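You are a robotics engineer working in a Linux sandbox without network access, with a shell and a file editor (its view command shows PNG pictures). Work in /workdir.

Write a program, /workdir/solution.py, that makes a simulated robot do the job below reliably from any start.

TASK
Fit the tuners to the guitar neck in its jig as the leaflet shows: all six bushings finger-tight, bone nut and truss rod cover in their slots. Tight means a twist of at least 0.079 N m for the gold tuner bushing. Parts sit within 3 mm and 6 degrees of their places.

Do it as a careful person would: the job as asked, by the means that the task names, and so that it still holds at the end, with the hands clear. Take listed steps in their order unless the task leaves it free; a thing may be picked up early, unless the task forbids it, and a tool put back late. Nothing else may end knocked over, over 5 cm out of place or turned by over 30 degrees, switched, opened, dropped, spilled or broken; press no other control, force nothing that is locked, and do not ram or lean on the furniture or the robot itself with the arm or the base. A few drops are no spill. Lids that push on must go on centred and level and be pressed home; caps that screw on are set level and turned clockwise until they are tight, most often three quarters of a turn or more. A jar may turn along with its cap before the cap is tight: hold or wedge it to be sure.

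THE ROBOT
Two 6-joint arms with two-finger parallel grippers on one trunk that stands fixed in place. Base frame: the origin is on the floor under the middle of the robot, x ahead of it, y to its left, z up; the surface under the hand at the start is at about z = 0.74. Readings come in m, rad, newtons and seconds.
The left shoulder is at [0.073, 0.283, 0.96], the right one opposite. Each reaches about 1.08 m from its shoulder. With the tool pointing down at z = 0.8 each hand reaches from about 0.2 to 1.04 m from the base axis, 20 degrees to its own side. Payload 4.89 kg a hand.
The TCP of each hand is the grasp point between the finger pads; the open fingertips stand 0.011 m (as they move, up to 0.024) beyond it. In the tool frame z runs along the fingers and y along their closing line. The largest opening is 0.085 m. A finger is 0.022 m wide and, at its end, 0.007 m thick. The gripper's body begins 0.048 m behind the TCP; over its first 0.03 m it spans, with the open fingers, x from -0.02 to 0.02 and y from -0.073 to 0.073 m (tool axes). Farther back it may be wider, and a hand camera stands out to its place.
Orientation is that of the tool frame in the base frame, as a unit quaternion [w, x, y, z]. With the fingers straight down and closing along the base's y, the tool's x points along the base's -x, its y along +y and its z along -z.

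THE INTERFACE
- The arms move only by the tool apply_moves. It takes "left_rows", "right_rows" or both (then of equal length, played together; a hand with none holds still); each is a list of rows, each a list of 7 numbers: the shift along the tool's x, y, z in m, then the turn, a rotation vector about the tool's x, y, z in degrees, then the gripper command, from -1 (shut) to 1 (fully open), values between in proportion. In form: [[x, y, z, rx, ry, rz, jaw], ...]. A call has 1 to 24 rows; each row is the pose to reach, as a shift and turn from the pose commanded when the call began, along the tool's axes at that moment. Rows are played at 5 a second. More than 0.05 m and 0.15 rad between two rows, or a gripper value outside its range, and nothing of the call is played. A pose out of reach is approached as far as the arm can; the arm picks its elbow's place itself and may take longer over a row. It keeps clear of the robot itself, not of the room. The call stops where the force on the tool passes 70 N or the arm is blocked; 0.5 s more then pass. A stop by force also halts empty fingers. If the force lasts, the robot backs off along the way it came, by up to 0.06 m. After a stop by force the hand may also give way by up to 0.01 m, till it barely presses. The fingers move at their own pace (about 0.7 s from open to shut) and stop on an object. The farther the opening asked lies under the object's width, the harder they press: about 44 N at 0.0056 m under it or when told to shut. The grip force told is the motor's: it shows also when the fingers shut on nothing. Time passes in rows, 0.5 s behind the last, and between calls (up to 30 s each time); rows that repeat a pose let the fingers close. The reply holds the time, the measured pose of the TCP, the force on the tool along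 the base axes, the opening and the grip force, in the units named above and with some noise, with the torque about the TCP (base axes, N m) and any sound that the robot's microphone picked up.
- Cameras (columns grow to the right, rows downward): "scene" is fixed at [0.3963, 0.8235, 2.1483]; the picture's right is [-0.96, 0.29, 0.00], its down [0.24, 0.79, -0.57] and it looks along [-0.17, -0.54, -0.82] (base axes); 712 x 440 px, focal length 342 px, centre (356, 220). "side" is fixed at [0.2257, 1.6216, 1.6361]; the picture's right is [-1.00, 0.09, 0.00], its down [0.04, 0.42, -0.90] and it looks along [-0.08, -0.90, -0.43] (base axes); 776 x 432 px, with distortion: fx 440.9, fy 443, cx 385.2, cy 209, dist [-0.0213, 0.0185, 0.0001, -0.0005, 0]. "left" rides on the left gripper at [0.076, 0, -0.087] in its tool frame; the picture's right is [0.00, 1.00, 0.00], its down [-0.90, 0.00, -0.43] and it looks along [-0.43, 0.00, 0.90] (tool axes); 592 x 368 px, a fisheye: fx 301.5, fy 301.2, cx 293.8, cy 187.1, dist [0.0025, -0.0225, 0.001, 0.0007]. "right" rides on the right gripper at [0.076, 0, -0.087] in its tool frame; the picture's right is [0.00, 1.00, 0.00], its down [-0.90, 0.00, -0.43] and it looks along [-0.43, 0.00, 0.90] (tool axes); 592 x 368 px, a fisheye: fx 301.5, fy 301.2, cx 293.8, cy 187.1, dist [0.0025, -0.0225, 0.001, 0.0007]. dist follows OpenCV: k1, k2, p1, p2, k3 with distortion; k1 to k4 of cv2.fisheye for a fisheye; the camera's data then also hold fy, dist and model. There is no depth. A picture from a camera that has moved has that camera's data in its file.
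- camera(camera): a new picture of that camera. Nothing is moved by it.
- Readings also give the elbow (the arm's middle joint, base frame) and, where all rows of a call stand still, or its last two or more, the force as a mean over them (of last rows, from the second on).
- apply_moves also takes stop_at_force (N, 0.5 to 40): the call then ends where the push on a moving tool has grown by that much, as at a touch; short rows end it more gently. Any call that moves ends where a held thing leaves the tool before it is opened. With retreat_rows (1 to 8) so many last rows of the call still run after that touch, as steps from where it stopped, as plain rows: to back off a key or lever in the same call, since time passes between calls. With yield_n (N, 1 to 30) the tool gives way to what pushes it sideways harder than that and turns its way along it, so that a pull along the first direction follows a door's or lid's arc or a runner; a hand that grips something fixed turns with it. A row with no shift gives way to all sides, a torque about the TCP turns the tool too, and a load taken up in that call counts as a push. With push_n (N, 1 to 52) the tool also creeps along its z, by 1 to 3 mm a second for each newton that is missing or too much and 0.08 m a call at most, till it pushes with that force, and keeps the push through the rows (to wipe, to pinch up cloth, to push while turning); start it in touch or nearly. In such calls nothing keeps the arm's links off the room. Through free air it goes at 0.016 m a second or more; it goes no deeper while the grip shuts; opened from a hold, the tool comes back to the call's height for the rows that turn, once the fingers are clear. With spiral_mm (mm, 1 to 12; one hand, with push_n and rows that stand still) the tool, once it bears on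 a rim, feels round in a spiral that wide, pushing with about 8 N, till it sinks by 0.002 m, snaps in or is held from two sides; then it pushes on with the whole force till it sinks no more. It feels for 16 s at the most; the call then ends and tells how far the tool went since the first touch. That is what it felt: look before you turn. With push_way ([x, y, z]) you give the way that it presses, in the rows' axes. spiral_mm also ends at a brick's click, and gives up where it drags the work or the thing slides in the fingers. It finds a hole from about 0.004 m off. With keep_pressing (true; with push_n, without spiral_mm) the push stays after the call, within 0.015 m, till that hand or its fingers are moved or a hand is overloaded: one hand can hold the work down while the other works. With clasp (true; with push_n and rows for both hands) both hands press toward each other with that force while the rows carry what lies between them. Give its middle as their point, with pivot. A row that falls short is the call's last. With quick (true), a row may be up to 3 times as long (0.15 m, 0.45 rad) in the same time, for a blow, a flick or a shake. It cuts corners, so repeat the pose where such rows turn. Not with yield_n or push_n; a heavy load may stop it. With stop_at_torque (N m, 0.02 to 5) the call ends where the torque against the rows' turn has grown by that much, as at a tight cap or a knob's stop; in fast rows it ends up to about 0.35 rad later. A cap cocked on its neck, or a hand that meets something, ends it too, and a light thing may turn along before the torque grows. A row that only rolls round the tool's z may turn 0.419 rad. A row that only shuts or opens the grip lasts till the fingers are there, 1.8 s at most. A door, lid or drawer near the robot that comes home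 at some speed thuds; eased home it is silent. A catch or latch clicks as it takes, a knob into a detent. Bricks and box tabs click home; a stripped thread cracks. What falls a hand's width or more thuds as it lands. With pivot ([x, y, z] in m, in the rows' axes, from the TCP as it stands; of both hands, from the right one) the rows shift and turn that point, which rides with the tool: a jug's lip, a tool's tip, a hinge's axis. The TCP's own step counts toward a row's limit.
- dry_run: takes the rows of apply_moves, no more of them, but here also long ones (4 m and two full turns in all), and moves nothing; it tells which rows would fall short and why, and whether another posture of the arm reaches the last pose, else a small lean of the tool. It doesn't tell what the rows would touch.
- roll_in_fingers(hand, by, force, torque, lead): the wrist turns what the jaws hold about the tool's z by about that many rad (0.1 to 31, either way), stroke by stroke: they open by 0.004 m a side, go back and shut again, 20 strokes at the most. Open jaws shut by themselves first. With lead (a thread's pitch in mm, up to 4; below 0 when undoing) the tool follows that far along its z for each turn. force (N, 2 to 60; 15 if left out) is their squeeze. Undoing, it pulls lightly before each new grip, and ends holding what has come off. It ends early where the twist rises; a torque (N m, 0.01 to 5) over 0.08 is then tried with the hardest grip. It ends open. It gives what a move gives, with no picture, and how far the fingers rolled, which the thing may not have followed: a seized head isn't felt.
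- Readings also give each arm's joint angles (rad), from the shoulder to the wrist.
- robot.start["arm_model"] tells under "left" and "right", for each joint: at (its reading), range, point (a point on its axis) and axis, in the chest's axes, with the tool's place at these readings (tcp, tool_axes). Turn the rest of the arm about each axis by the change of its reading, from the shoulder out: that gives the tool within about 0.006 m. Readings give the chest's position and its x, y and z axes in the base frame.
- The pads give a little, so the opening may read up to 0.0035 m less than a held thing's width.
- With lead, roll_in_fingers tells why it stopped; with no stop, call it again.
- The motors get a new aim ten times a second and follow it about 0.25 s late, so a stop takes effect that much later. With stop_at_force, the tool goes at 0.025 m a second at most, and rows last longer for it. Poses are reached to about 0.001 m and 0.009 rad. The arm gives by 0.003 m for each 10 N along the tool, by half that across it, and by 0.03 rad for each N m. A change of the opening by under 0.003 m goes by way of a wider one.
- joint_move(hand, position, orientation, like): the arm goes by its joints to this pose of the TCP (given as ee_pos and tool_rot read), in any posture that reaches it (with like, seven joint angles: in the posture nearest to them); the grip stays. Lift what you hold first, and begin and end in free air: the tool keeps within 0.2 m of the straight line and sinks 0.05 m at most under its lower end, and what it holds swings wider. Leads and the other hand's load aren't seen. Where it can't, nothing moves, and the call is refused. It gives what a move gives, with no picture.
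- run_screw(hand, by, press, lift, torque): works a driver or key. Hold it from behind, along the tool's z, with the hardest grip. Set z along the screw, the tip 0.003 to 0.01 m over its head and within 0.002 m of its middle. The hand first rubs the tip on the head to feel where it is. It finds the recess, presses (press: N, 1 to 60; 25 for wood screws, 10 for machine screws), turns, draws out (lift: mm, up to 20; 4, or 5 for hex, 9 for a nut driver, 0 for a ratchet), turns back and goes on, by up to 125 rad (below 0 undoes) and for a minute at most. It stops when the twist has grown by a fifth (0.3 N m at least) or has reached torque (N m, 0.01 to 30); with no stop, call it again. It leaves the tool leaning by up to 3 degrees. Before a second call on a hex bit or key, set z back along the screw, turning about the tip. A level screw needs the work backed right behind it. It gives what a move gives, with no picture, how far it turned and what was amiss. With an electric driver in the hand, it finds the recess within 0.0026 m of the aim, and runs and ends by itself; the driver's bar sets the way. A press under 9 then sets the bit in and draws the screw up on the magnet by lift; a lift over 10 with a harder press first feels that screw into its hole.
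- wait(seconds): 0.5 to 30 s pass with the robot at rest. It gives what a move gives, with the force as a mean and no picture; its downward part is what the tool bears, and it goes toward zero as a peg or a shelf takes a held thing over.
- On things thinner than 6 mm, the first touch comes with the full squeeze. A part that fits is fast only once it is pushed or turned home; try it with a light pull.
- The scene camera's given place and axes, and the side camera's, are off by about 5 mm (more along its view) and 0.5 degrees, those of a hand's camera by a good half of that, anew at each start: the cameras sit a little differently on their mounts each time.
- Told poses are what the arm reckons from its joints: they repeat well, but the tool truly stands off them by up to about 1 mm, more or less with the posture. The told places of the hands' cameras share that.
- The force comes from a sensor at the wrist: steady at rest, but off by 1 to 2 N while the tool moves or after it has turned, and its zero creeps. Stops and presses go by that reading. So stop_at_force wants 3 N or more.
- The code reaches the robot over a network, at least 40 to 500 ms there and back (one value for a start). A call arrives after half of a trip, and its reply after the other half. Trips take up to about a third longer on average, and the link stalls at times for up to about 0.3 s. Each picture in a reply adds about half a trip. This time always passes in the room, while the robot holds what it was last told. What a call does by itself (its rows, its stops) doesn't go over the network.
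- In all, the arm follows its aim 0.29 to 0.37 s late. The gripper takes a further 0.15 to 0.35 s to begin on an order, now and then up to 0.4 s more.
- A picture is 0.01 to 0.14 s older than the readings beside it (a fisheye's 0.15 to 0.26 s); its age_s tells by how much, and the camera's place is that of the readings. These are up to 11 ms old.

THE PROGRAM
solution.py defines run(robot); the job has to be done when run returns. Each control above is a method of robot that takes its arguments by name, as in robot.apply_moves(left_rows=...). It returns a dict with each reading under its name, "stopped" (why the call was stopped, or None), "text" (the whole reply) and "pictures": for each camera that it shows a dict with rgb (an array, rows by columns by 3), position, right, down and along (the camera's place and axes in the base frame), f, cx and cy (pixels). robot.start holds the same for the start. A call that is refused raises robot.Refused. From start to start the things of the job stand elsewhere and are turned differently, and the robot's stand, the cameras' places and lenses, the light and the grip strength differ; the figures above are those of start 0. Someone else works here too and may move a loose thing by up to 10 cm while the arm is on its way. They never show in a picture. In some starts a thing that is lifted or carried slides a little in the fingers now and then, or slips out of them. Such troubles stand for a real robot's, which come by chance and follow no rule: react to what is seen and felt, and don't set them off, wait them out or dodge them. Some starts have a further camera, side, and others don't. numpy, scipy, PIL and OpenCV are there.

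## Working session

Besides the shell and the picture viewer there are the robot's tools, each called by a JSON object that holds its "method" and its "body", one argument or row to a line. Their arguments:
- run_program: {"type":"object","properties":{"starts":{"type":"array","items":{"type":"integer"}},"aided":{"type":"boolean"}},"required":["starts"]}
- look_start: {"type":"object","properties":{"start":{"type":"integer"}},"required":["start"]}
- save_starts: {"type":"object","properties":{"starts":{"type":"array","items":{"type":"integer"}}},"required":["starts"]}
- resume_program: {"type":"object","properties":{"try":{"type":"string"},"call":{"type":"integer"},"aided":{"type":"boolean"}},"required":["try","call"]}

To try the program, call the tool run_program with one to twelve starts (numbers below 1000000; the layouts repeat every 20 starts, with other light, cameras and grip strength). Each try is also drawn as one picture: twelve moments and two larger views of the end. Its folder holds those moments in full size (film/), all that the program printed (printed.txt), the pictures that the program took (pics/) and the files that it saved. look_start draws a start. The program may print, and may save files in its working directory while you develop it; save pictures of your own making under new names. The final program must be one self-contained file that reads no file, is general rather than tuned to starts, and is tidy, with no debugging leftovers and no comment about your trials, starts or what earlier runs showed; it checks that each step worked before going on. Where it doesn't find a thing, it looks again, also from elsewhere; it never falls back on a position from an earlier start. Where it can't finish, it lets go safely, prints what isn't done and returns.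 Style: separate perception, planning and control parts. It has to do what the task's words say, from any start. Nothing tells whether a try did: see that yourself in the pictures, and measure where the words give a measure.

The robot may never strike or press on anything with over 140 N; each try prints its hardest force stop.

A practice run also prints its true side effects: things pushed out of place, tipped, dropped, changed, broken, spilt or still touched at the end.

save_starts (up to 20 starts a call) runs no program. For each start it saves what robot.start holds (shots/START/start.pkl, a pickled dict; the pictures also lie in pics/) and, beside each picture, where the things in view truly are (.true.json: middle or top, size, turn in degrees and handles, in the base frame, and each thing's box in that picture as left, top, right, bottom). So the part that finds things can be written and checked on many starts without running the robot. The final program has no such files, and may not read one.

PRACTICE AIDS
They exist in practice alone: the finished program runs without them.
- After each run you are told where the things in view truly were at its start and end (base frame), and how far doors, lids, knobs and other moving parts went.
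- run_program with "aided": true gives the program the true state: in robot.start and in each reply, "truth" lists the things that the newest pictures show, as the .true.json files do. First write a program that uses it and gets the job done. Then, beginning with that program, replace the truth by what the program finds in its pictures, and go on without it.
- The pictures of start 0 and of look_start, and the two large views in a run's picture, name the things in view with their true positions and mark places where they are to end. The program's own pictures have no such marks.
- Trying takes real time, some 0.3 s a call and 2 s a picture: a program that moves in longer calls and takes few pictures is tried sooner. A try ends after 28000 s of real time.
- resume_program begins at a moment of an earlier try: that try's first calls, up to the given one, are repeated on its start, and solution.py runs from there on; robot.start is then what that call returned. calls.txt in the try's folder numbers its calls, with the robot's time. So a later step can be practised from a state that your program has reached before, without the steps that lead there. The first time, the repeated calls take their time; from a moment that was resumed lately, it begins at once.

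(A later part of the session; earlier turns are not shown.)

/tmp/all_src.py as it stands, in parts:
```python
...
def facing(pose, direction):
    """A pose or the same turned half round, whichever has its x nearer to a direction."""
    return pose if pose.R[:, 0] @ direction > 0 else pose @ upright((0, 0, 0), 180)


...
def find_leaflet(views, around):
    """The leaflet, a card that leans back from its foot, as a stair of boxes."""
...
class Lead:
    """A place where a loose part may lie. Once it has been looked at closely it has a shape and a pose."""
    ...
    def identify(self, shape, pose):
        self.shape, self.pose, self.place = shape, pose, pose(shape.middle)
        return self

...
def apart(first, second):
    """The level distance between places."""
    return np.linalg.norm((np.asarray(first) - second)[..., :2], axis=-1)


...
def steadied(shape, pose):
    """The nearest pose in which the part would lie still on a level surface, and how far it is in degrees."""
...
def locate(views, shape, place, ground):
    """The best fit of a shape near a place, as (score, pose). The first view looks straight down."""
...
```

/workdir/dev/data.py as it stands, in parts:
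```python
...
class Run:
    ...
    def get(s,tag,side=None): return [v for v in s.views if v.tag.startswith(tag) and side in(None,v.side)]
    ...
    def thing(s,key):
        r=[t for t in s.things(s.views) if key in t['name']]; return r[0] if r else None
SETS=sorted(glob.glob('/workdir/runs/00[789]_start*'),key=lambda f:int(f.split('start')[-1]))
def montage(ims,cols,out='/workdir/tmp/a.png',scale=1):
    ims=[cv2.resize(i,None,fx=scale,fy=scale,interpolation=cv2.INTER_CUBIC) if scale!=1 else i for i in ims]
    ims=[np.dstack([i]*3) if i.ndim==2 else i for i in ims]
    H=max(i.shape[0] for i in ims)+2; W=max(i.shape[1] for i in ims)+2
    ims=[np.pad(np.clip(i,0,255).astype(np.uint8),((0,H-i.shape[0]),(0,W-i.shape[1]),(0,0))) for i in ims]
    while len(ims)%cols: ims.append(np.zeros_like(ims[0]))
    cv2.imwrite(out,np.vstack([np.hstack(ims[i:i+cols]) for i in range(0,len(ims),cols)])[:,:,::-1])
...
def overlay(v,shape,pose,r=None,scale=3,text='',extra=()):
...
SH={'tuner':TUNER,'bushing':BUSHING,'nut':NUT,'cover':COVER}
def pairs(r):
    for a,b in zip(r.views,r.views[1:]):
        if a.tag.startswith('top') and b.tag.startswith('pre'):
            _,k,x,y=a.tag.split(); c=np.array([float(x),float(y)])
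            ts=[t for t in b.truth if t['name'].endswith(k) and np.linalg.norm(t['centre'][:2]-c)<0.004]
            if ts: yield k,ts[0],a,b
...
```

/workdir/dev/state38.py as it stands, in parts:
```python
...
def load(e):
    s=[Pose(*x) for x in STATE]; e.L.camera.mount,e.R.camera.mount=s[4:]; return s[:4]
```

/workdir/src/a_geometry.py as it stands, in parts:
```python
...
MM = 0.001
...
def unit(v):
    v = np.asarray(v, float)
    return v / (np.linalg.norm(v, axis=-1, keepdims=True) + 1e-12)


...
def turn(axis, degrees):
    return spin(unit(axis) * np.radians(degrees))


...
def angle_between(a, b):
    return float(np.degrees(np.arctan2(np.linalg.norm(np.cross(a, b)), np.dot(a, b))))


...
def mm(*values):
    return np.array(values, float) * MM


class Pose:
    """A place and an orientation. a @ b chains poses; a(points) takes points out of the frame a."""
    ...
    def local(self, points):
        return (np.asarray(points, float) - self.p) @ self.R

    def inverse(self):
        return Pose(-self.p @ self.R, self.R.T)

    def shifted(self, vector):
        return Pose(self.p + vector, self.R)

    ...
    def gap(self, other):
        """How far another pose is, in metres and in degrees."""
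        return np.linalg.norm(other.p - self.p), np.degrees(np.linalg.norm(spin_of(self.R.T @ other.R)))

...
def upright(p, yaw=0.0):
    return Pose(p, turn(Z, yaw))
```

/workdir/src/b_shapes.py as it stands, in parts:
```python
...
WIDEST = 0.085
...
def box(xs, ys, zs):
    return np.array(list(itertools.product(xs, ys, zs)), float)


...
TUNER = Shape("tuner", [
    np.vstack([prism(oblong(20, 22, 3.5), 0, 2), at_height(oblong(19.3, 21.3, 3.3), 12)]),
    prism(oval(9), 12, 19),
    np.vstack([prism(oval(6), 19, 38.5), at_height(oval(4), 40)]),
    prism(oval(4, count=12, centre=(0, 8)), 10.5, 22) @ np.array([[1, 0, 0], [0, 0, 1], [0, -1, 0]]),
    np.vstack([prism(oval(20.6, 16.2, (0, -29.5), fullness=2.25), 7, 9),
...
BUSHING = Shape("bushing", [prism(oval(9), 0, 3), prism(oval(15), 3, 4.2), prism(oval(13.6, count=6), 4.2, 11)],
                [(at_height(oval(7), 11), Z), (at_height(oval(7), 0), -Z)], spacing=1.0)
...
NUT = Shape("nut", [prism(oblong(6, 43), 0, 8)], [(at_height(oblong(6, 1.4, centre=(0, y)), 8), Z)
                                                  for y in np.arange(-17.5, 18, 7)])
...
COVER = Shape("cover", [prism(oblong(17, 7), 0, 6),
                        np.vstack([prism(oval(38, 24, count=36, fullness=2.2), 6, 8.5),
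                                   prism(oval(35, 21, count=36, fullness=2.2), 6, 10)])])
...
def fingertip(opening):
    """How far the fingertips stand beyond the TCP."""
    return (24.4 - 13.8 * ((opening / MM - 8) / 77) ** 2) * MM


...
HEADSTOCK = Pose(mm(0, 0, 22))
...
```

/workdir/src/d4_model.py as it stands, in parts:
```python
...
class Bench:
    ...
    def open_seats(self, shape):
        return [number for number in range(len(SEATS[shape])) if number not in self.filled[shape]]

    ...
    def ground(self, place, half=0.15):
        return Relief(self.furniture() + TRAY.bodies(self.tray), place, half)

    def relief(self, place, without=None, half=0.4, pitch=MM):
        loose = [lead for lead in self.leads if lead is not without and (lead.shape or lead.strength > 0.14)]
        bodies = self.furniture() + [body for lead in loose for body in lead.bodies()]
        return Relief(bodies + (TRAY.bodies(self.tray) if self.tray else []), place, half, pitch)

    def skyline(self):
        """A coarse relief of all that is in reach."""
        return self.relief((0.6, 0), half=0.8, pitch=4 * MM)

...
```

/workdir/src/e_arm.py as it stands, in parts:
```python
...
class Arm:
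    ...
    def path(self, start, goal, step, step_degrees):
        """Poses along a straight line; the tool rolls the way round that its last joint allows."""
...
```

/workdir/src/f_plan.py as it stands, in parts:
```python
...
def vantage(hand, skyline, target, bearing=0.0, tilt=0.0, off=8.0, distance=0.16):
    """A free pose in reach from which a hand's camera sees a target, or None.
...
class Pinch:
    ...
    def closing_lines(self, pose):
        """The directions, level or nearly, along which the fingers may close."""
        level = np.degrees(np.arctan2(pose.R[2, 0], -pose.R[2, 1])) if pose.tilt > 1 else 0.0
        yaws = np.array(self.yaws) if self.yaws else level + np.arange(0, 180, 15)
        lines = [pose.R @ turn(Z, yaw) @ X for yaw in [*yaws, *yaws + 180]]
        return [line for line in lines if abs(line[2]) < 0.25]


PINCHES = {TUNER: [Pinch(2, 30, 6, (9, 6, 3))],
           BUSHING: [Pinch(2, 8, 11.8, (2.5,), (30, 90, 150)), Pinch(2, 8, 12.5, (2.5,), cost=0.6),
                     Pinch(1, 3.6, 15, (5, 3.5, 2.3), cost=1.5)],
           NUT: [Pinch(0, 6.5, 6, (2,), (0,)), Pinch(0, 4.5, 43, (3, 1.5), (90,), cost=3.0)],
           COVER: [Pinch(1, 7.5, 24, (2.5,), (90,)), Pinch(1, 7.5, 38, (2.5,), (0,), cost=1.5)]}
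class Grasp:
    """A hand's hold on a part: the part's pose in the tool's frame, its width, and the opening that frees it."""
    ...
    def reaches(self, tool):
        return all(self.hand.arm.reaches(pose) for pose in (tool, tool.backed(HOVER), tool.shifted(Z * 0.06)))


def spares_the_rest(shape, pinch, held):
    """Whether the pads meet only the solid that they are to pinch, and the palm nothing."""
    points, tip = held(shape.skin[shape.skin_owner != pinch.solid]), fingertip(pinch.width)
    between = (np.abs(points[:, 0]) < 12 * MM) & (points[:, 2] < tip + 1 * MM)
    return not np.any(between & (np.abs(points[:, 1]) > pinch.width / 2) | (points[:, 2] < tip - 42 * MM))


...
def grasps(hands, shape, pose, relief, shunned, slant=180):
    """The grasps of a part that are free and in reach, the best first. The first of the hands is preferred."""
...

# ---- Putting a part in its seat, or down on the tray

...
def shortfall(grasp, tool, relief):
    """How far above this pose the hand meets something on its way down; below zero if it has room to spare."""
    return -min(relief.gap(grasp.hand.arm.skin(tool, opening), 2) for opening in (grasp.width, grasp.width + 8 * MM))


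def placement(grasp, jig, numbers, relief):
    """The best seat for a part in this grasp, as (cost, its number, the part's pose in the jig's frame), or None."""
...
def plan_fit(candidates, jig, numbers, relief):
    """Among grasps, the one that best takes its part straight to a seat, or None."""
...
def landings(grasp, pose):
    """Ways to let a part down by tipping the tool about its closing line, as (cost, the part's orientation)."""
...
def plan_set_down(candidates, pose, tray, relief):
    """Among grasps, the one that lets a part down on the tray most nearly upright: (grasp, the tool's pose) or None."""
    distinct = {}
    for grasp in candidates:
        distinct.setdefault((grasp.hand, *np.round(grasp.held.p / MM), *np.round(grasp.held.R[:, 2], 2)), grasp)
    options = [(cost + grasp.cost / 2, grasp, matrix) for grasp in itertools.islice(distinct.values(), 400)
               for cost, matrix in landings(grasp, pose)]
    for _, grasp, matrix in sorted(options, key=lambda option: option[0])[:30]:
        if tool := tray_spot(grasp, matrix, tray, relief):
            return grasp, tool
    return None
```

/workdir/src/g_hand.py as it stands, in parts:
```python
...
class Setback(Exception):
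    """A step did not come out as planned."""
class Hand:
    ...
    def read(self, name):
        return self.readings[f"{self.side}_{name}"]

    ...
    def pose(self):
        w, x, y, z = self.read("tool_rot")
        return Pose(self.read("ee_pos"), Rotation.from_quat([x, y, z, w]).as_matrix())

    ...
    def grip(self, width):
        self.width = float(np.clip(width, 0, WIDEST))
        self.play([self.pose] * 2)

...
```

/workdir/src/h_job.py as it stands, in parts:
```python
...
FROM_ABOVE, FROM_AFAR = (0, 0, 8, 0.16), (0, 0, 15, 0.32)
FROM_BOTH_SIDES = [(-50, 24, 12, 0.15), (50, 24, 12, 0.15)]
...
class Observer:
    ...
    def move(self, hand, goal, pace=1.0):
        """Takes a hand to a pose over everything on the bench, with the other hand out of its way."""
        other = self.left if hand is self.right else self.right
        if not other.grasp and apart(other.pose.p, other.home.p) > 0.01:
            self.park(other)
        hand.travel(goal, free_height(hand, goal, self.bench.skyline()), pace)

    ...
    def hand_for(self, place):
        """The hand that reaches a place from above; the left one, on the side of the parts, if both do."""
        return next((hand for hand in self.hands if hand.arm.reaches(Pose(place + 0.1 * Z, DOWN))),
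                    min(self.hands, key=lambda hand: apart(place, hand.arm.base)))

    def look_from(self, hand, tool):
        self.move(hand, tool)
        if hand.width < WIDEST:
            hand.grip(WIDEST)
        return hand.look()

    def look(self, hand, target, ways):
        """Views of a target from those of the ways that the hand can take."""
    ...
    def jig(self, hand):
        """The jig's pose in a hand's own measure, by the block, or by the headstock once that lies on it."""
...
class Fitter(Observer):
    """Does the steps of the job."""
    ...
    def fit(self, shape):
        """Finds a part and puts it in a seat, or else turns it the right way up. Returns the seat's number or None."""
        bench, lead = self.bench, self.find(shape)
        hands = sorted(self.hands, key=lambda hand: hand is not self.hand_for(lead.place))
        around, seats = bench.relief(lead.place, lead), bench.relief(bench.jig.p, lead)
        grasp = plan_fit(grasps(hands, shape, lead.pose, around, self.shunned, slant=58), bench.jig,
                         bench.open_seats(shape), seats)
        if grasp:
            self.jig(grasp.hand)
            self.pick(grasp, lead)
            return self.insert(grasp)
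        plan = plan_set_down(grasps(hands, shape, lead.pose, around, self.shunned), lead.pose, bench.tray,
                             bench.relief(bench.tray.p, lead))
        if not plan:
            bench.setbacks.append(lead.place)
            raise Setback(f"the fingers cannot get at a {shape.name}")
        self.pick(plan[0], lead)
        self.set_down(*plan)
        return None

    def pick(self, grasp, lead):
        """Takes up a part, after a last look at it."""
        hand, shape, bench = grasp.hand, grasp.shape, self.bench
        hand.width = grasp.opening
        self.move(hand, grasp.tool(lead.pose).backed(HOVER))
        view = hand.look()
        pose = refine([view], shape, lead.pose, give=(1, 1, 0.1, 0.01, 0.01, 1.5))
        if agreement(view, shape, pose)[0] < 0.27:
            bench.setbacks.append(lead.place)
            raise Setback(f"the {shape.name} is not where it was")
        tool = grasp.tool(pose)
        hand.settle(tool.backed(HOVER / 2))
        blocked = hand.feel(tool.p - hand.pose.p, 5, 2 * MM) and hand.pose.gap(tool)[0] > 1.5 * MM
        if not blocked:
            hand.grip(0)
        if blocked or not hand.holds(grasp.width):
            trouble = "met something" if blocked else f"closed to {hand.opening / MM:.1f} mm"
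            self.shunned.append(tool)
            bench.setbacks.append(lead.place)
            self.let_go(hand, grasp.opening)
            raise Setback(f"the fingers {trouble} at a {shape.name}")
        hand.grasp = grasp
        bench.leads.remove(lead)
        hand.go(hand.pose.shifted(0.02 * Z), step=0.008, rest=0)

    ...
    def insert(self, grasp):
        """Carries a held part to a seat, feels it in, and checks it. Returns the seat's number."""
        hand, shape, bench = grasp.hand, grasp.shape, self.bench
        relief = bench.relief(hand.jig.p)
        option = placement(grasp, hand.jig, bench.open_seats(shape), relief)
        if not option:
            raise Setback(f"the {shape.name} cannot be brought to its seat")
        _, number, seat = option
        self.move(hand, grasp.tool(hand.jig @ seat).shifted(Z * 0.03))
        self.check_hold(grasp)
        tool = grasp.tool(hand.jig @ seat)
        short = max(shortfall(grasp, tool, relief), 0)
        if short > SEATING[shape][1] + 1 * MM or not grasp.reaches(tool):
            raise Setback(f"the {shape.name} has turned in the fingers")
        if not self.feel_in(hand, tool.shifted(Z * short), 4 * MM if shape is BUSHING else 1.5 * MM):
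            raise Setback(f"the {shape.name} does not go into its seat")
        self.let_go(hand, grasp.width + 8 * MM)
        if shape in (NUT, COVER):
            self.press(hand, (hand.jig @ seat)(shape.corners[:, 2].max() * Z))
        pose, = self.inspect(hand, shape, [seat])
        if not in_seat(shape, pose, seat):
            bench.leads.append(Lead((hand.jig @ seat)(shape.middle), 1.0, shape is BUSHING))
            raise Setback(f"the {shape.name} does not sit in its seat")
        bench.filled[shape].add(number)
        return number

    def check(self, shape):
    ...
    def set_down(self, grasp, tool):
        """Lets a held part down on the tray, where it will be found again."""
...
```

```bash
cd /workdir; python - <<'E'
s=open('/workdir/src/h_job.py').read()
s=s.replace('''    def look_from(self, hand, tool):
        self.move(hand, tool)
        if hand.width < WIDEST:
            hand.grip(WIDEST)
        return hand.look()
''','''    def look_from(self, hand, tool):
        if hand.pose.p[2] > 0.95:
            hand.width = WIDEST
        self.move(hand, tool)
        return hand.look()
''')
open('/workdir/src/h_job.py','w').write(s)
E
cat > /tmp/p1.py <<'E'
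exec(open('/workdir/dev/data.py').read())
class FakeRobot:
    def __init__(s,start): s.start=start
def frames(r):
    t=r.thing('red tuner'); b=r.thing('neck board'); j=r.thing('jig')
    return upright([*t['centre'][:2],0.75],t['yaw']+90),upright([*b['centre'][:2],0.778],b['yaw']+180)@Pose(mm(256,0,0)),upright([*j['centre'][:2],0.7735],j['yaw']+180)@Pose(mm(256,0,0))
st=pickle.load(open(glob.glob('/workdir/shots/*/start.pkl')[0],'rb'))
def desc(g,pose):
    t=g.tool(pose); c=g.held(np.zeros(3))
    return f"{g.hand.side[0]} w{g.width*1e3:.1f} room{(g.opening-g.width)*500:.1f} tilt{180-t.tilt:.0f} slant{180-g.held.tilt:.0f} cost{g.cost:.1f}"
for f in SETS[int(sys.argv[1])::2]:
    r=Run(f); F=Fitter(FakeRobot(st)); b=F.bench; b.tray,b.board,b.jig=frames(r); b.neck=b.board
    b.leaflet=find_leaflet(r.get('survey'),b.jig.p+0.45*X)
    cache=f+'/poses.pkl'
    if not os.path.exists(cache):
        P=[]
        for k,t,v1,v2 in pairs(r):
            p=locate([v1,v2],SH[k],np.array(t['centre']),b.ground(np.array(t['centre'])))[1]; P.append((k,p.p,p.R))
        pickle.dump(P,open(cache,'wb'))
    b.leads=[Lead(None,1).identify(SH[k],facing(Pose(p,R),X) if k=='nut' else Pose(p,R)) for k,p,R in pickle.load(open(cache,'rb'))]
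    t0=time.time(); n=0
    for sh in (TUNER,BUSHING,NUT,COVER):
        if sh is BUSHING: b.neck=b.jig@HEADSTOCK; b.filled[TUNER]=set(range(6))
        if sh is NUT: b.filled[BUSHING]=set(range(6))
        for lead in [l for l in b.leads if l.shape is sh]:
            for it in range(3):
                t1=time.time()
                h=F.hand_for(lead.place); hands=sorted(F.hands,key=lambda q:q is not h)
                around,seats=b.relief(lead.place,lead),b.relief(b.jig.p,lead)
                nv=sum(vantage(h,b.skyline(),lead.place,*w) is not None for w in FROM_BOTH_SIDES+[FROM_ABOVE])
                g=plan_fit(grasps(hands,sh,lead.pose,around,[],58),b.jig,b.open_seats(sh),seats)
                if g:
                    c,num,seat=placement(g,b.jig,b.open_seats(sh),seats); b.filled[sh].add(num)
                    sf=shortfall(g,g.tool(b.jig@seat),seats)
                    if g.cost>1.4 or it or nv<3: print(r.start,sh.name,lead.place,f'{lead.pose.tilt:.0f}',nv,'FIT',desc(g,lead.pose),f'short{sf*1e3:.1f} t{time.time()-t1:.1f}')
                    b.leads.remove(lead); break
                plan=plan_set_down(grasps(hands,sh,lead.pose,around,[]),lead.pose,b.tray,b.relief(b.tray.p,lead))
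                if not plan: print(r.start,sh.name,lead.place,f'{lead.pose.tilt:.0f}',nv,'NO PLAN',f't{time.time()-t1:.1f}'); break
                g,tool=plan; p=tool@g.held; still,lean=steadied(sh,p); fall=p(sh.corners)[:,2].min()-0.75
                print(r.start,sh.name,lead.place,f'{lead.pose.tilt:.0f}',nv,'TURN',desc(g,lead.pose),f'to {p.tilt:.0f}->{still.tilt:.0f} fall{fall*1e3:.1f} tooltilt{180-tool.tilt:.0f} t{time.time()-t1:.1f}')
                still=still.shifted(Z*(0.75-still(sh.corners)[:,2].min())); lead.identify(sh,still)
    print(r.start,'time',round(time.time()-t0,1))
E
export OMP_NUM_THREADS=1 OPENBLAS_NUM_THREADS=1; (python /tmp/p1.py 0 >/tmp/o0 2>&1 & python /tmp/p1.py 1 > /tmp/o1 2>&1; wait); cat /tmp/o0 /tmp/o1
```

```text
20 bushing [0.922 0.14  0.748] 102 3 TURN l w15.0 room6.0 tilt7 slant109 cost9.5 to 49->46 fall0.0 tooltilt60 t0.5
20 bushing [0.79  0.162 0.757] 46 3 FIT l w12.5 room6.0 tilt45 slant1 cost3.3 short-8.2 t0.1
20 bushing [0.911 0.083 0.745] 0 3 FIT l w11.8 room6.0 tilt0 slant0 cost1.8 short-8.5 t0.2
20 bushing [0.99  0.352 0.745] 0 3 FIT l w12.5 room6.0 tilt8 slant7 cost2.5 short-8.2 t0.6
20 time 2.9
22 bushing [0.428 0.171 0.748] 102 3 TURN l w12.5 room6.0 tilt7 slant94 cost8.2 to 49->46 fall0.0 tooltilt45 t1.1
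22 bushing [0.64  0.112 0.757] 46 3 FIT l w12.5 room6.0 tilt45 slant1 cost2.4 short-8.2 t0.1
22 cover [0.679 0.05  0.745] 0 3 NO PLAN t0.3
22 time 2.9
24 bushing [0.816 0.293 0.747] 46 3 NO PLAN t0.3
24 time 1.6
26 tuner [0.851 0.359 0.75 ] 90 3 NO PLAN t0.2
26 time 1.9
28 bushing [0.727 0.002 0.745] 0 3 FIT l w12.5 room6.0 tilt0 slant0 cost1.6 short-8.5 t0.2
28 bushing [0.977 0.205 0.746] 0 3 NO PLAN t1.2
28 time 2.9
30 bushing [0.414 0.132 0.745] 180 3 TURN l w15.0 room6.0 tilt15 slant165 cost8.2 to 105->102 fall1.0 tooltilt60 t5.9
30 bushing [0.64  0.187 0.757] 102 3 TURN l w12.5 room6.0 tilt7 slant94 cost8.3 to 50->46 fall0.0 tooltilt45 t3.5
30 bushing [0.64  0.187 0.757] 46 3 FIT l w12.5 room6.0 tilt45 slant1 cost2.4 short-8.2 t0.1
30 time 11.0
32 tuner [0.932 0.137 0.763] 21 3 FIT l w6.0 room6.0 tilt7 slant29 cost1.9 short-15.4 t0.2
32 tuner [0.923 0.061 0.763] 6 3 FIT l w6.0 room6.0 tilt15 slant21 cost1.5 short-16.4 t0.3
32 bushing [0.656 0.34  0.745] 0 3 FIT l w11.8 room6.0 tilt7 slant7 cost2.0 short-8.2 t0.5
32 time 2.8
34 bushing [0.78  0.054 0.745] 0 3 FIT l w12.5 room4.0 tilt0 slant0 cost2.1 short-8.5 t0.2
34 time 1.6
36 tuner [0.853 0.14  0.75 ] 90 3 TURN l w6.0 room6.0 tilt15 slant75 cost7.5 to 15->0 fall0.0 tooltilt60 t0.5
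36 tuner [0.69  0.187 0.77 ] 0 3 FIT l w6.0 room6.0 tilt0 slant0 cost-0.2 short-17.0 t0.1
36 tuner [0.754 0.29  0.75 ] 90 3 FIT l w6.0 room6.0 tilt60 slant30 cost6.1 short-12.3 t0.0
36 bushing [0.658 0.27  0.745] 0 3 FIT l w11.8 room4.0 tilt0 slant0 cost1.5 short-8.5 t0.2
36 cover [0.473 0.15  0.745] 0 3 TURN l w38.0 room6.0 tilt0 slant0 cost1.6 to 0->0 fall0.0 tooltilt0 t0.7
36 cover [0.69  0.162 0.755] 0 3 FIT l w24.0 room6.0 tilt0 slant0 cost-0.1 short1.0 t0.1
36 time 2.7
38 bushing [0.518 0.105 0.745] 0 3 FIT l w11.8 room6.0 tilt0 slant0 cost2.0 short-8.5 t0.2
38 cover [0.469 0.119 0.755] 0 3 TURN l w38.0 room6.0 tilt0 slant0 cost1.4 to 0->0 fall0.0 tooltilt0 t1.1
38 cover [0.64  0.162 0.755] 0 3 FIT l w24.0 room6.0 tilt0 slant0 cost-0.2 short1.0 t0.1
38 time 2.9
21 tuner [0.527 0.131 0.752] 88 3 NO PLAN t0.2
21 tuner [0.845 0.304 0.751] 88 3 TURN l w6.0 room6.0 tilt15 slant73 cost6.8 to 13->0 fall1.0 tooltilt60 t0.5
21 tuner [0.69  0.212 0.77 ] 0 3 FIT l w6.0 room6.0 tilt0 slant0 cost-0.2 short-17.0 t0.1
21 bushing [0.669 0.317 0.745] 0 3 FIT l w12.5 room6.0 tilt0 slant0 cost2.6 short-8.5 t0.2
21 bushing [0.969 0.223 0.746] 0 3 FIT l w11.8 room6.0 tilt7 slant7 cost1.9 short-8.2 t0.3
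21 bushing [0.6   0.135 0.745] 180 3 TURN l w15.0 room6.0 tilt15 slant165 cost8.2 to 105->102 fall0.8 tooltilt60 t5.0
21 bushing [0.69  0.212 0.758] 102 3 TURN l w15.0 room6.0 tilt7 slant94 cost8.8 to 50->46 fall0.1 tooltilt45 t2.1
21 bushing [0.69  0.212 0.757] 46 3 FIT l w12.5 room6.0 tilt45 slant1 cost2.4 short-8.2 t0.1
21 time 9.6
23 bushing [0.972 0.256 0.746] 0 3 FIT l w11.8 room6.0 tilt7 slant7 cost2.0 short-8.2 t0.2
23 bushing [0.918 0.054 0.745] 0 3 FIT l w12.5 room6.0 tilt7 slant7 cost2.5 short-8.2 t0.6
23 time 2.0
25 time 1.7
27 time 1.7
29 tuner [0.789 0.085 0.75 ] 90 3 TURN l w6.0 room6.0 tilt15 slant75 cost7.5 to 15->0 fall0.0 tooltilt60 t0.6
29 tuner [0.64  0.112 0.77 ] 0 3 FIT l w6.0 room6.0 tilt0 slant0 cost-0.2 short-17.0 t0.1
29 bushing [0.765 0.157 0.747] 88 3 TURN l w12.5 room6.0 tilt0 slant88 cost8.2 to 43->46 fall0.0 tooltilt45 t0.2
29 bushing [0.64  0.112 0.757] 46 3 FIT l w12.5 room6.0 tilt45 slant1 cost2.4 short-8.2 t0.1
29 cover [0.429 0.158 0.748] 13 3 TURN l w38.0 room6.0 tilt13 slant1 cost2.3 to 13->0 fall0.0 tooltilt13 t0.9
29 cover [0.64  0.112 0.755] 0 3 FIT l w24.0 room6.0 tilt0 slant0 cost-0.2 short1.0 t0.1
29 time 3.3
31 tuner [0.832 0.326 0.75 ] 90 3 TURN l w6.0 room6.0 tilt22 slant68 cost7.8 to 8->0 fall0.0 tooltilt60 t0.5
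31 tuner [0.69  0.212 0.77 ] 0 3 FIT l w6.0 room6.0 tilt0 slant0 cost-0.2 short-17.0 t0.1
31 bushing [0.558 0.334 0.746] 180 3 TURN l w15.0 room6.0 tilt15 slant165 cost8.2 to 105->102 fall0.8 tooltilt60 t5.6
31 bushing [0.69  0.212 0.758] 102 3 TURN l w15.0 room6.0 tilt7 slant94 cost8.8 to 50->46 fall0.1 tooltilt45 t2.5
31 bushing [0.69  0.212 0.757] 46 3 FIT l w12.5 room6.0 tilt45 slant1 cost2.4 short-8.2 t0.1
31 time 10.4
33 time 1.5
35 time 1.6
37 bushing [0.464 0.081 0.756] 0 3 FIT l w12.5 room2.5 tilt0 slant0 cost4.1 short-8.5 t0.6
37 bushing [0.417 0.201 0.745] 180 3 TURN l w15.0 room6.0 tilt15 slant165 cost8.2 to 105->102 fall0.7 tooltilt60 t5.8
37 bushing [0.64  0.112 0.758] 102 3 TURN l w12.5 room6.0 tilt7 slant94 cost8.2 to 50->46 fall0.0 tooltilt45 t2.7
37 bushing [0.64  0.112 0.757] 46 3 FIT l w12.5 room6.0 tilt45 slant1 cost2.4 short-8.2 t0.1
37 time 10.4
39 tuner [0.733 0.352 0.75 ] 90 3 FIT l w6.0 room6.0 tilt60 slant30 cost6.1 short-12.3 t0.0
39 bushing [0.477 0.216 0.749] 93 3 NO PLAN t0.1
39 bushing [0.727 0.15  0.748] 102 3 TURN l w15.0 room6.0 tilt0 slant102 cost9.2 to 49->46 fall4.6 tooltilt52 t0.9
39 bushing [0.685 0.211 0.757] 46 3 FIT l w11.8 room6.0 tilt45 slant1 cost1.9 short-8.3 t0.1
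39 time 2.4
```

```bash
cd /workdir; cat > /tmp/p2.py <<'E'
exec(open('/workdir/dev/data.py').read())
ims=[]
for s,c in ((22,(0.679,0.05)),(24,(0.816,0.293)),(26,(0.851,0.359)),(28,(0.977,0.205)),(21,(0.527,0.131)),(39,(0.477,0.216)),(36,(0.473,0.15)),(37,(0.464,0.081))):
    f=[f for f in SETS if f.endswith('start%d'%s)][0]; r=Run(f)
    for k,t,a,b in pairs(r):
        if apart(np.array(t['centre']),np.array([*c,0]))<0.006:
            P=[(SH[k2],Pose(p,R)) for k2,p,R in pickle.load(open(f+'/poses.pkl','rb'))]
            sh,p=min(P,key=lambda q:apart(q[1](q[0].middle),np.array([*c,0])))
            print(s,k,t['centre'],t['tilt'],t['foot_top_z'],'fit tilt',round(p.tilt),'z axis',p.R[:,2],'low',p(sh.corners)[:,2].min().round(4))
            ims+=[overlay(v,sh,p,r=85,scale=2.3,text=str(s)) for v in (a,b)]
montage(ims,4)
E
python /tmp/p2.py
```

```text
22 cover [0.679, 0.051, 0.745] 0 [0.74, 0.75] fit tilt 0 z axis [-0. -0.  1.] low 0.74
24 bushing [0.817, 0.293, 0.747] 47 [0.736, 0.758] fit tilt 46 z axis [ 0.706 -0.14   0.695] low 0.74
26 tuner [0.85, 0.359, 0.75] 90 [0.74, 0.76] fit tilt 90 z axis [0.932 0.363 0.   ] low 0.74
28 bushing [0.977, 0.206, 0.745] 0 [0.74, 0.751] fit tilt 0 z axis [-0. -0.  1.] low 0.74
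21 tuner [0.526, 0.131, 0.751] 86 [0.74, 0.763] fit tilt 88 z axis [ 0.042 -0.999  0.028] low 0.7404
39 bushing [0.478, 0.216, 0.747] 102 [0.739, 0.756] fit tilt 93 z axis [ 0.232  0.971 -0.058] low 0.7417
36 cover [0.473, 0.151, 0.745] 0 [0.74, 0.75] fit tilt 0 z axis [-0.  0.  1.] low 0.74
37 bushing [0.464, 0.081, 0.755] 0 [0.75, 0.761] fit tilt 0 z axis [-0.  0.  1.] low 0.75
```

View /workdir/tmp/a.png

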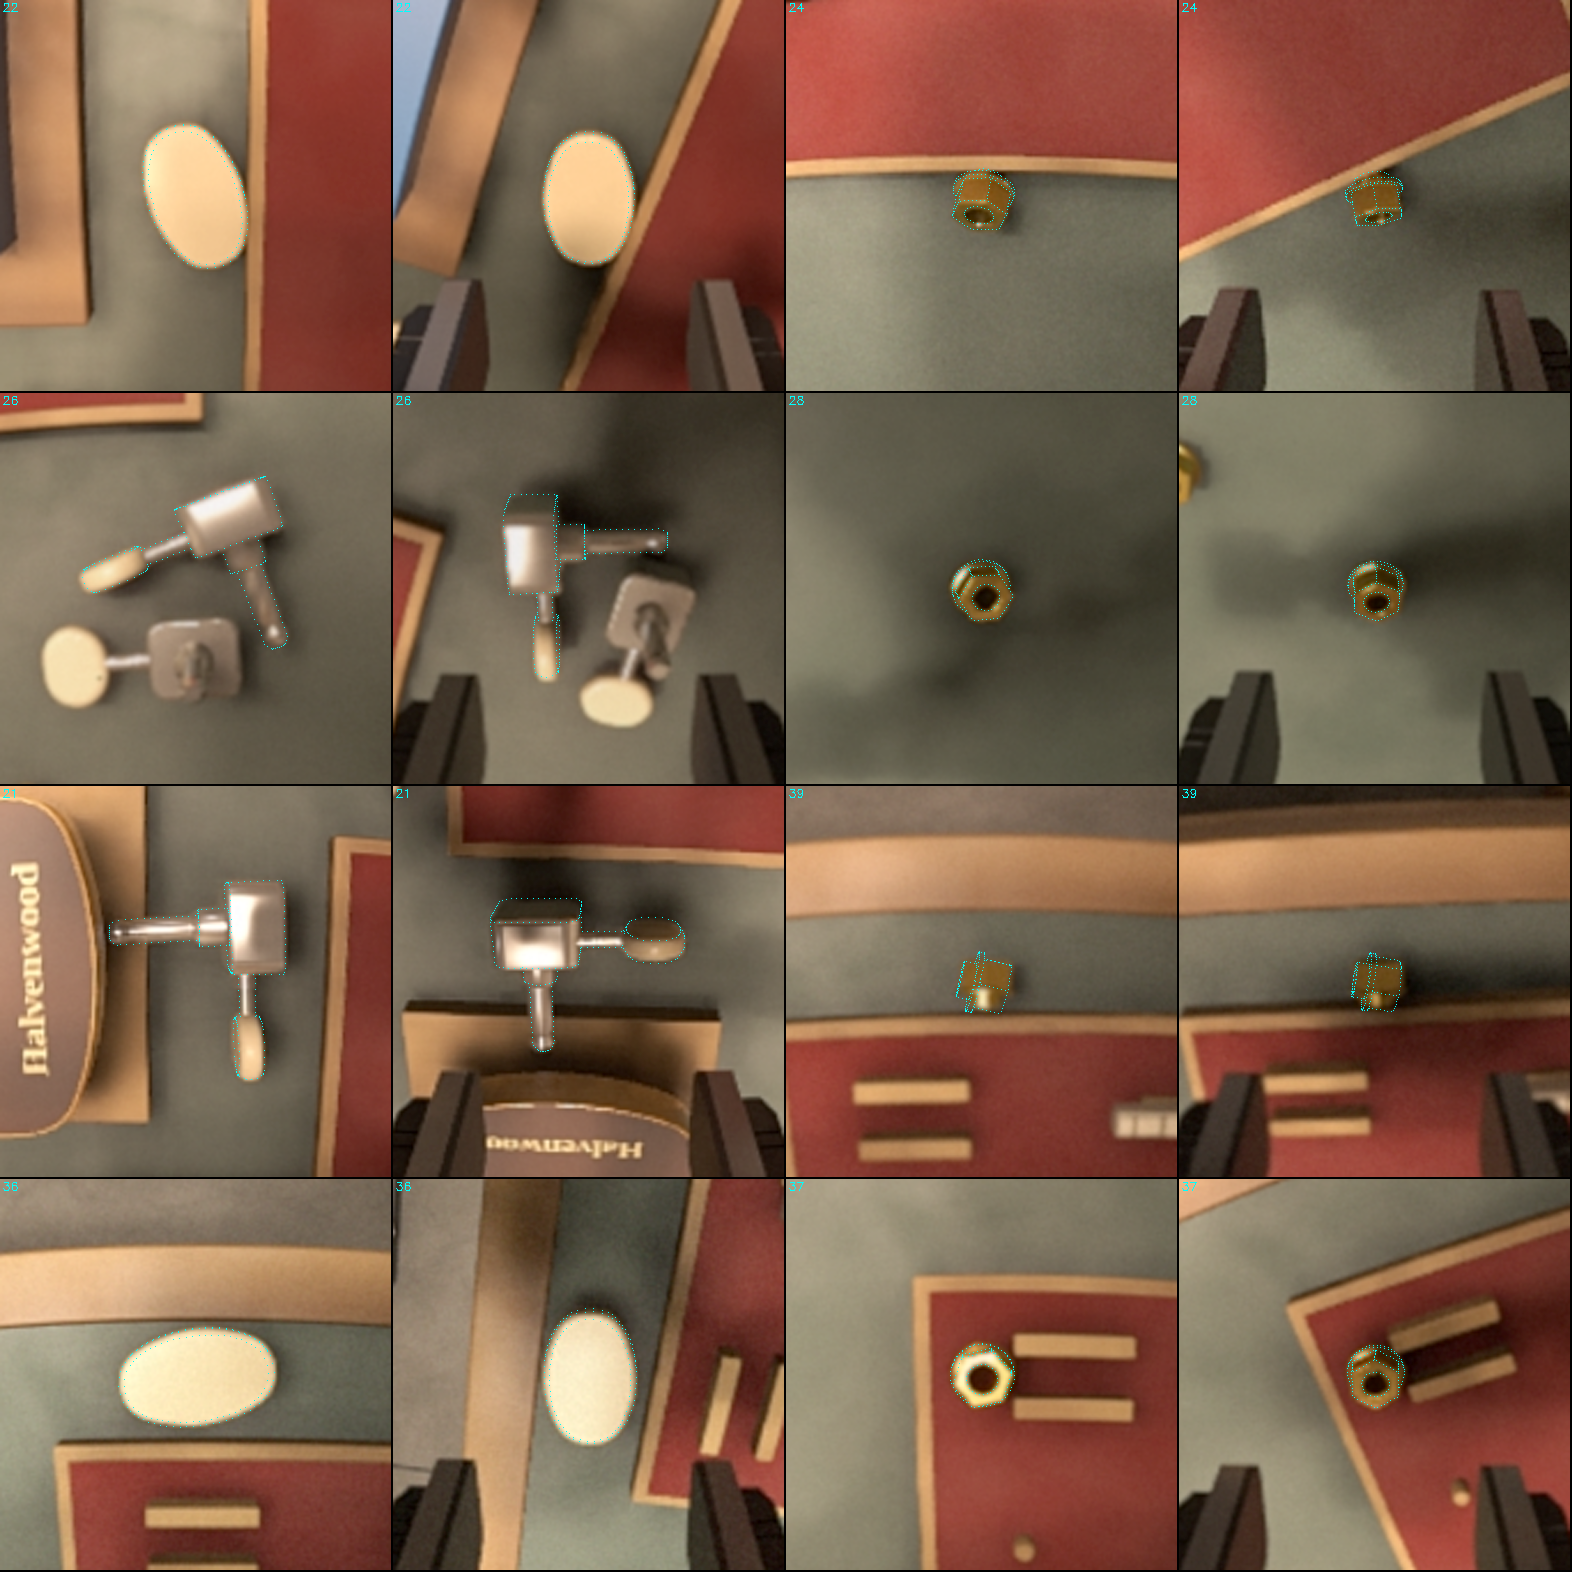

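```bash
cd /workdir; python - <<'E'
s=open('/workdir/src/f_plan.py').read()
a=s.index('def spares_the_rest'); b=s.index('# ---- Putting a part in its seat')
s=s[:a]+'''def tool_matrix(line, lean):
    """The tool's orientation that closes along a line and leans about it by so many degrees from straight down."""
    along = turn(line, lean) @ unit(line * line[2] - Z)
    return np.column_stack([np.cross(line, along), line, along])


def between_pads(points, tip, spare):
    """Which points, in the tool's frame, lie between the pads if these are taken larger by a spare length."""
    return (np.abs(points[:, 0]) < 11 * MM + spare) & (points[:, 2] < tip + spare)


def square_holds(shape, pose, slant=180):
    """The tool's poses in a part's own pinches, as (cost, width, pose), the best first.

    slant is the most degrees that the tool may be off the part's axis.
    """
    options = []
    for pinch in PINCHES[shape]:
        for line, lean in itertools.product(pinch.closing_lines(pose), np.arange(-60, 61, 7.5)):
            matrix = tool_matrix(line, lean)
            askew = angle_between(matrix[:, 2], -pose.R[:, 2])
            cost = pinch.cost + (min(askew, 60) / 25) ** 2 + (lean / 35) ** 2 + 4 * abs(line[2]) + 0.2 * matrix[0, 0]
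            options += [(cost + (pinch.depths[0] - depth) / (4 * MM) + (aside / (6 * MM)) ** 2, pinch, matrix, aside, depth)
                        for depth in pinch.depths for aside in mm(0, 3, -3, 6, -6, 8.5, -8.5) if askew <= slant]
    for cost, pinch, matrix, aside, depth in sorted(options, key=lambda option: option[0]):
        tip = fingertip(pinch.width)
        tool = Pose(pose(pinch.centre) + matrix @ [aside, 0, depth - tip], matrix)
        rest = (tool.inverse() @ pose)(shape.skin[shape.skin_owner != pinch.solid])
        if not np.any(between_pads(rest, tip, 1 * MM) & (np.abs(rest[:, 1]) > pinch.width / 2) | (rest[:, 2] < tip - 42 * MM)):
            yield cost, pinch.width, tool


def rough_holds(shape, pose):
    """Any poses of the tool in which the pads meet a part at two places that face each other, the best first."""
    options, skin, middle = [], pose(shape.skin), pose(shape.skin.mean(0))
    for yaw, lean in itertools.product(range(0, 360, 6), (0, 15, -15, 30, -30)):
        frame = Pose(middle, tool_matrix(turn(Z, yaw) @ X, lean))
        points = frame.local(skin)
        for aside, tip in itertools.product(mm(0, 4, -4, 7, -7, 10, -10, 14, -14), mm(8, 4, 2, 0, -2, -4)):
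            sure, near = (points[between_pads(points - aside * X, tip, spare)] for spare in mm(-1.5, 1))
            if len(sure) < 12:
                continue
            low, high = sure[:, 1].min(), sure[:, 1].max()
            first, second = (sure[np.abs(sure[:, 1] - side) < 0.4 * MM][:, ::2] for side in (low, high))
            offset = np.linalg.norm(np.maximum(np.maximum(first.min(0) - second.max(0), second.min(0) - first.max(0)), 0))
            skew, width = offset / (high - low + 1e-9), high - low
            if skew < 0.25 and width > 5 * MM and np.ptp(near[:, 1]) < width + 0.7 * MM:
                lever = np.linalg.norm(first.mean(0) + second.mean(0)) / 2
                cost = 10 * skew + lever / (5 * MM) + (lean / 25) ** 2 + abs(aside) / (8 * MM) - tip / (4 * MM)
                options.append((cost, width, frame @ Pose([aside, (low + high) / 2, tip - fingertip(width)])))
    return sorted(options, key=lambda option: option[0])


def grasps(hands, shape, pose, holds, relief, shunned):
    """The holds on a part that are free and in reach, as grasps, the best first. The first hand is preferred."""
    ready, order = [], itertools.count()
    for cost, width, tool in holds:
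        while ready and ready[0][0] <= cost:
            yield heapq.heappop(ready)[2]
        tips = box(mm(-11, 11), (-width / 2 - 6 * MM, width / 2 + 6 * MM), (fingertip(width),))
        if relief.gap(tool(tips)) < 1 * MM:
            continue
        cost += 3 * sum(np.all(np.less(tool.gap(other), (0.015, 25))) for other in shunned)
        for hand in filter(lambda hand: hand.arm.reaches(tool), hands):
            for room, margin, tight in ((6 * MM, 3, 0.0), (4 * MM, 2, 0.5), (2.5 * MM, 1, 1.5)):
                grasp = Grasp(hand, shape, tool.inverse() @ pose, width, width + 2 * room,
                              cost + tight + (hand is not hands[0]))
                if relief.gap(hand.arm.skin(tool, grasp.opening), margin) >= 1 * MM and grasp.reaches(tool):
                    heapq.heappush(ready, (grasp.cost, next(order), grasp))
                    break
    yield from (entry[2] for entry in sorted(ready))


'''+s[b:]
s+='''

def plan_handling(bench, hands, lead, shunned):
    """What to do with a part: (grasp, None) to fit it, (grasp, the tool's pose) to put it on the tray first, or None."""
    shape, pose = lead.shape, lead.pose
    around, jig, tray = (bench.relief(place, lead) for place in (lead.place, bench.jig.p, bench.tray.p))

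    def free(holds):
        return grasps(hands, shape, pose, holds, around, shunned)

    if grasp := plan_fit(free(square_holds(shape, pose, slant=58)), bench.jig, bench.open_seats(shape), jig):
        return grasp, None
    return (plan_set_down(free(square_holds(shape, pose)), pose, bench.tray, tray)
            or plan_set_down(free(rough_holds(shape, pose)), pose, bench.tray, tray))
'''
a=s.index("    distinct = {}\n"); b=s.index("    for _, grasp, matrix in sorted(options")
s=s[:a]+'''    distinct = {}
    for grasp in itertools.islice(candidates, 1500):
        distinct.setdefault((grasp.hand, *np.round(grasp.held.p / MM), *np.round(grasp.held.R[:, 2], 2)), grasp)
    options = [(cost + grasp.cost / 2, grasp, matrix) for grasp in itertools.islice(distinct.values(), 250)
               for cost, matrix in landings(grasp, pose)]
'''+s[b:]
open('/workdir/src/f_plan.py','w').write(s)
s=open('/workdir/src/h_job.py').read()
a=s.index("        around, seats = bench.relief(lead.place, lead)"); b=s.index("    def pick(self, grasp, lead):")
s=s[:a]+'''        plan = plan_handling(bench, hands, lead, self.shunned)
        if not plan:
            bench.setbacks.append(lead.place)
            raise Setback(f"the fingers cannot get at a {shape.name}")
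        grasp, aside = plan
        if aside:
            self.pick(grasp, lead)
            self.set_down(grasp, aside)
        else:
            self.jig(grasp.hand)
            self.pick(grasp, lead)
            self.insert(grasp)

'''+s[b:]
s=s.replace('''or else turns it the right way up. Returns the seat's number or None."""''','''or else lays it on the tray, more nearly the right way up."""''')
s=s.replace('''feels it in, and checks it. Returns the seat's number."""''','''feels it in, and checks it."""''').replace("        bench.filled[shape].add(number)\n        return number\n","        bench.filled[shape].add(number)\n")
open('/workdir/src/h_job.py','w').write(s)
s=open('/tmp/p1.py').read()
s=s.replace("g=plan_fit(grasps(hands,sh,lead.pose,around,[],58),b.jig,b.open_seats(sh),seats)","plan=plan_handling(b,hands,lead,[]); g=plan and not plan[1] and plan[0]")
s=s.replace("                plan=plan_set_down(grasps(hands,sh,lead.pose,around,[]),lead.pose,b.tray,b.relief(b.tray.p,lead))\n","")
s=s.replace("for f in SETS[int(sys.argv[1])::2]:","for f in [f for f in SETS if f[-2:] in sys.argv[1:]]:").replace("for it in range(3)","for it in range(4)")
open('/tmp/p1.py','w').write(s)
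E
export OMP_NUM_THREADS=1 OPENBLAS_NUM_THREADS=1; (python /tmp/p1.py 22 24 26 30 >/tmp/o0 2>&1 & python /tmp/p1.py 28 21 39 > /tmp/o1 2>&1; wait); cat /tmp/o0 /tmp/o1
```

```text
22 bushing [0.428 0.171 0.748] 102 3 TURN l w12.5 room6.0 tilt7 slant94 cost8.2 to 49->46 fall0.0 tooltilt45 t0.9
22 bushing [0.64  0.112 0.757] 46 3 FIT l w12.5 room6.0 tilt45 slant1 cost2.4 short-8.2 t0.1
22 cover [0.679 0.05  0.745] 0 3 TURN l w37.0 room4.0 tilt0 slant0 cost-0.0 to 0->0 fall0.0 tooltilt0 t2.3
22 cover [0.64  0.112 0.755] 0 3 FIT l w24.0 room6.0 tilt0 slant0 cost-0.2 short1.0 t0.1
22 time 4.4
24 bushing [0.816 0.293 0.747] 46 3 TURN l w12.0 room4.0 tilt0 slant46 cost2.5 to 1->0 fall0.0 tooltilt45 t1.7
24 bushing [0.69  0.262 0.755] 0 3 FIT l w11.8 room6.0 tilt0 slant0 cost-0.2 short-8.5 t0.1
24 time 2.8
26 tuner [0.851 0.359 0.75 ] 90 3 TURN l w47.9 room4.0 tilt15 slant76 cost1.5 to 21->0 fall8.5 tooltilt60 t3.9
26 tuner [0.69  0.262 0.77 ] 0 3 FIT l w6.0 room6.0 tilt0 slant0 cost-0.2 short-17.0 t0.0
26 time 5.2
30 bushing [0.414 0.132 0.745] 180 3 TURN l w15.0 room6.0 tilt15 slant165 cost8.2 to 105->102 fall1.0 tooltilt60 t2.4
30 bushing [0.64  0.187 0.757] 102 3 TURN l w12.5 room6.0 tilt7 slant94 cost8.3 to 50->46 fall0.0 tooltilt45 t2.5
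30 bushing [0.64  0.187 0.757] 46 3 FIT l w12.5 room6.0 tilt45 slant1 cost2.4 short-8.2 t0.1
30 time 5.9
21 tuner [0.527 0.131 0.752] 88 3 TURN l w48.6 room6.0 tilt15 slant73 cost0.0 to 14->0 fall4.8 tooltilt60 t3.3
21 tuner [0.69  0.212 0.77 ] 0 3 FIT l w6.0 room6.0 tilt0 slant0 cost-0.2 short-17.0 t0.1
21 tuner [0.845 0.304 0.751] 88 3 TURN l w6.0 room6.0 tilt15 slant73 cost6.8 to 13->0 fall1.0 tooltilt60 t0.5
21 tuner [0.69  0.212 0.77 ] 0 3 FIT l w6.0 room6.0 tilt0 slant0 cost-0.2 short-17.0 t0.1
21 bushing [0.669 0.317 0.745] 0 3 FIT l w12.5 room6.0 tilt0 slant0 cost2.6 short-8.5 t0.2
21 bushing [0.969 0.223 0.746] 0 3 FIT l w11.8 room6.0 tilt7 slant7 cost1.9 short-8.2 t0.2
21 bushing [0.6   0.135 0.745] 180 3 TURN l w15.0 room6.0 tilt15 slant165 cost8.2 to 105->102 fall0.8 tooltilt60 t1.9
21 bushing [0.69  0.212 0.758] 102 3 TURN l w15.0 room6.0 tilt7 slant94 cost8.8 to 50->46 fall0.1 tooltilt45 t1.5
21 bushing [0.69  0.212 0.757] 46 3 FIT l w12.5 room6.0 tilt45 slant1 cost2.4 short-8.2 t0.1
21 time 8.5
28 bushing [0.727 0.002 0.745] 0 3 FIT l w12.5 room6.0 tilt0 slant0 cost1.6 short-8.5 t0.2
28 bushing [0.977 0.205 0.746] 0 3 TURN l w14.9 room6.0 tilt15 slant15 cost0.6 to 0->0 fall0.0 tooltilt15 t3.2
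28 bushing [0.74  0.062 0.755] 0 3 FIT r w11.8 room6.0 tilt0 slant0 cost0.8 short-8.5 t0.3
28 time 4.9
39 tuner [0.733 0.352 0.75 ] 90 3 FIT l w6.0 room6.0 tilt60 slant30 cost6.1 short-12.3 t0.0
39 bushing [0.477 0.216 0.749] 93 3 TURN l w12.6 room6.0 tilt0 slant93 cost0.9 to 102->102 fall0.0 tooltilt45 t2.5
39 bushing [0.685 0.211 0.757] 102 3 TURN l w12.5 room6.0 tilt8 slant94 cost8.2 to 49->46 fall0.0 tooltilt45 t1.8
39 bushing [0.685 0.211 0.757] 46 3 FIT l w12.5 room6.0 tilt45 slant1 cost2.4 short-8.2 t0.1
39 bushing [0.727 0.15  0.748] 102 3 TURN l w15.0 room6.0 tilt0 slant102 cost9.2 to 49->46 fall4.6 tooltilt52 t0.6
39 bushing [0.685 0.211 0.757] 46 3 FIT l w11.8 room6.0 tilt45 slant1 cost1.9 short-8.3 t0.1
39 time 5.9
```

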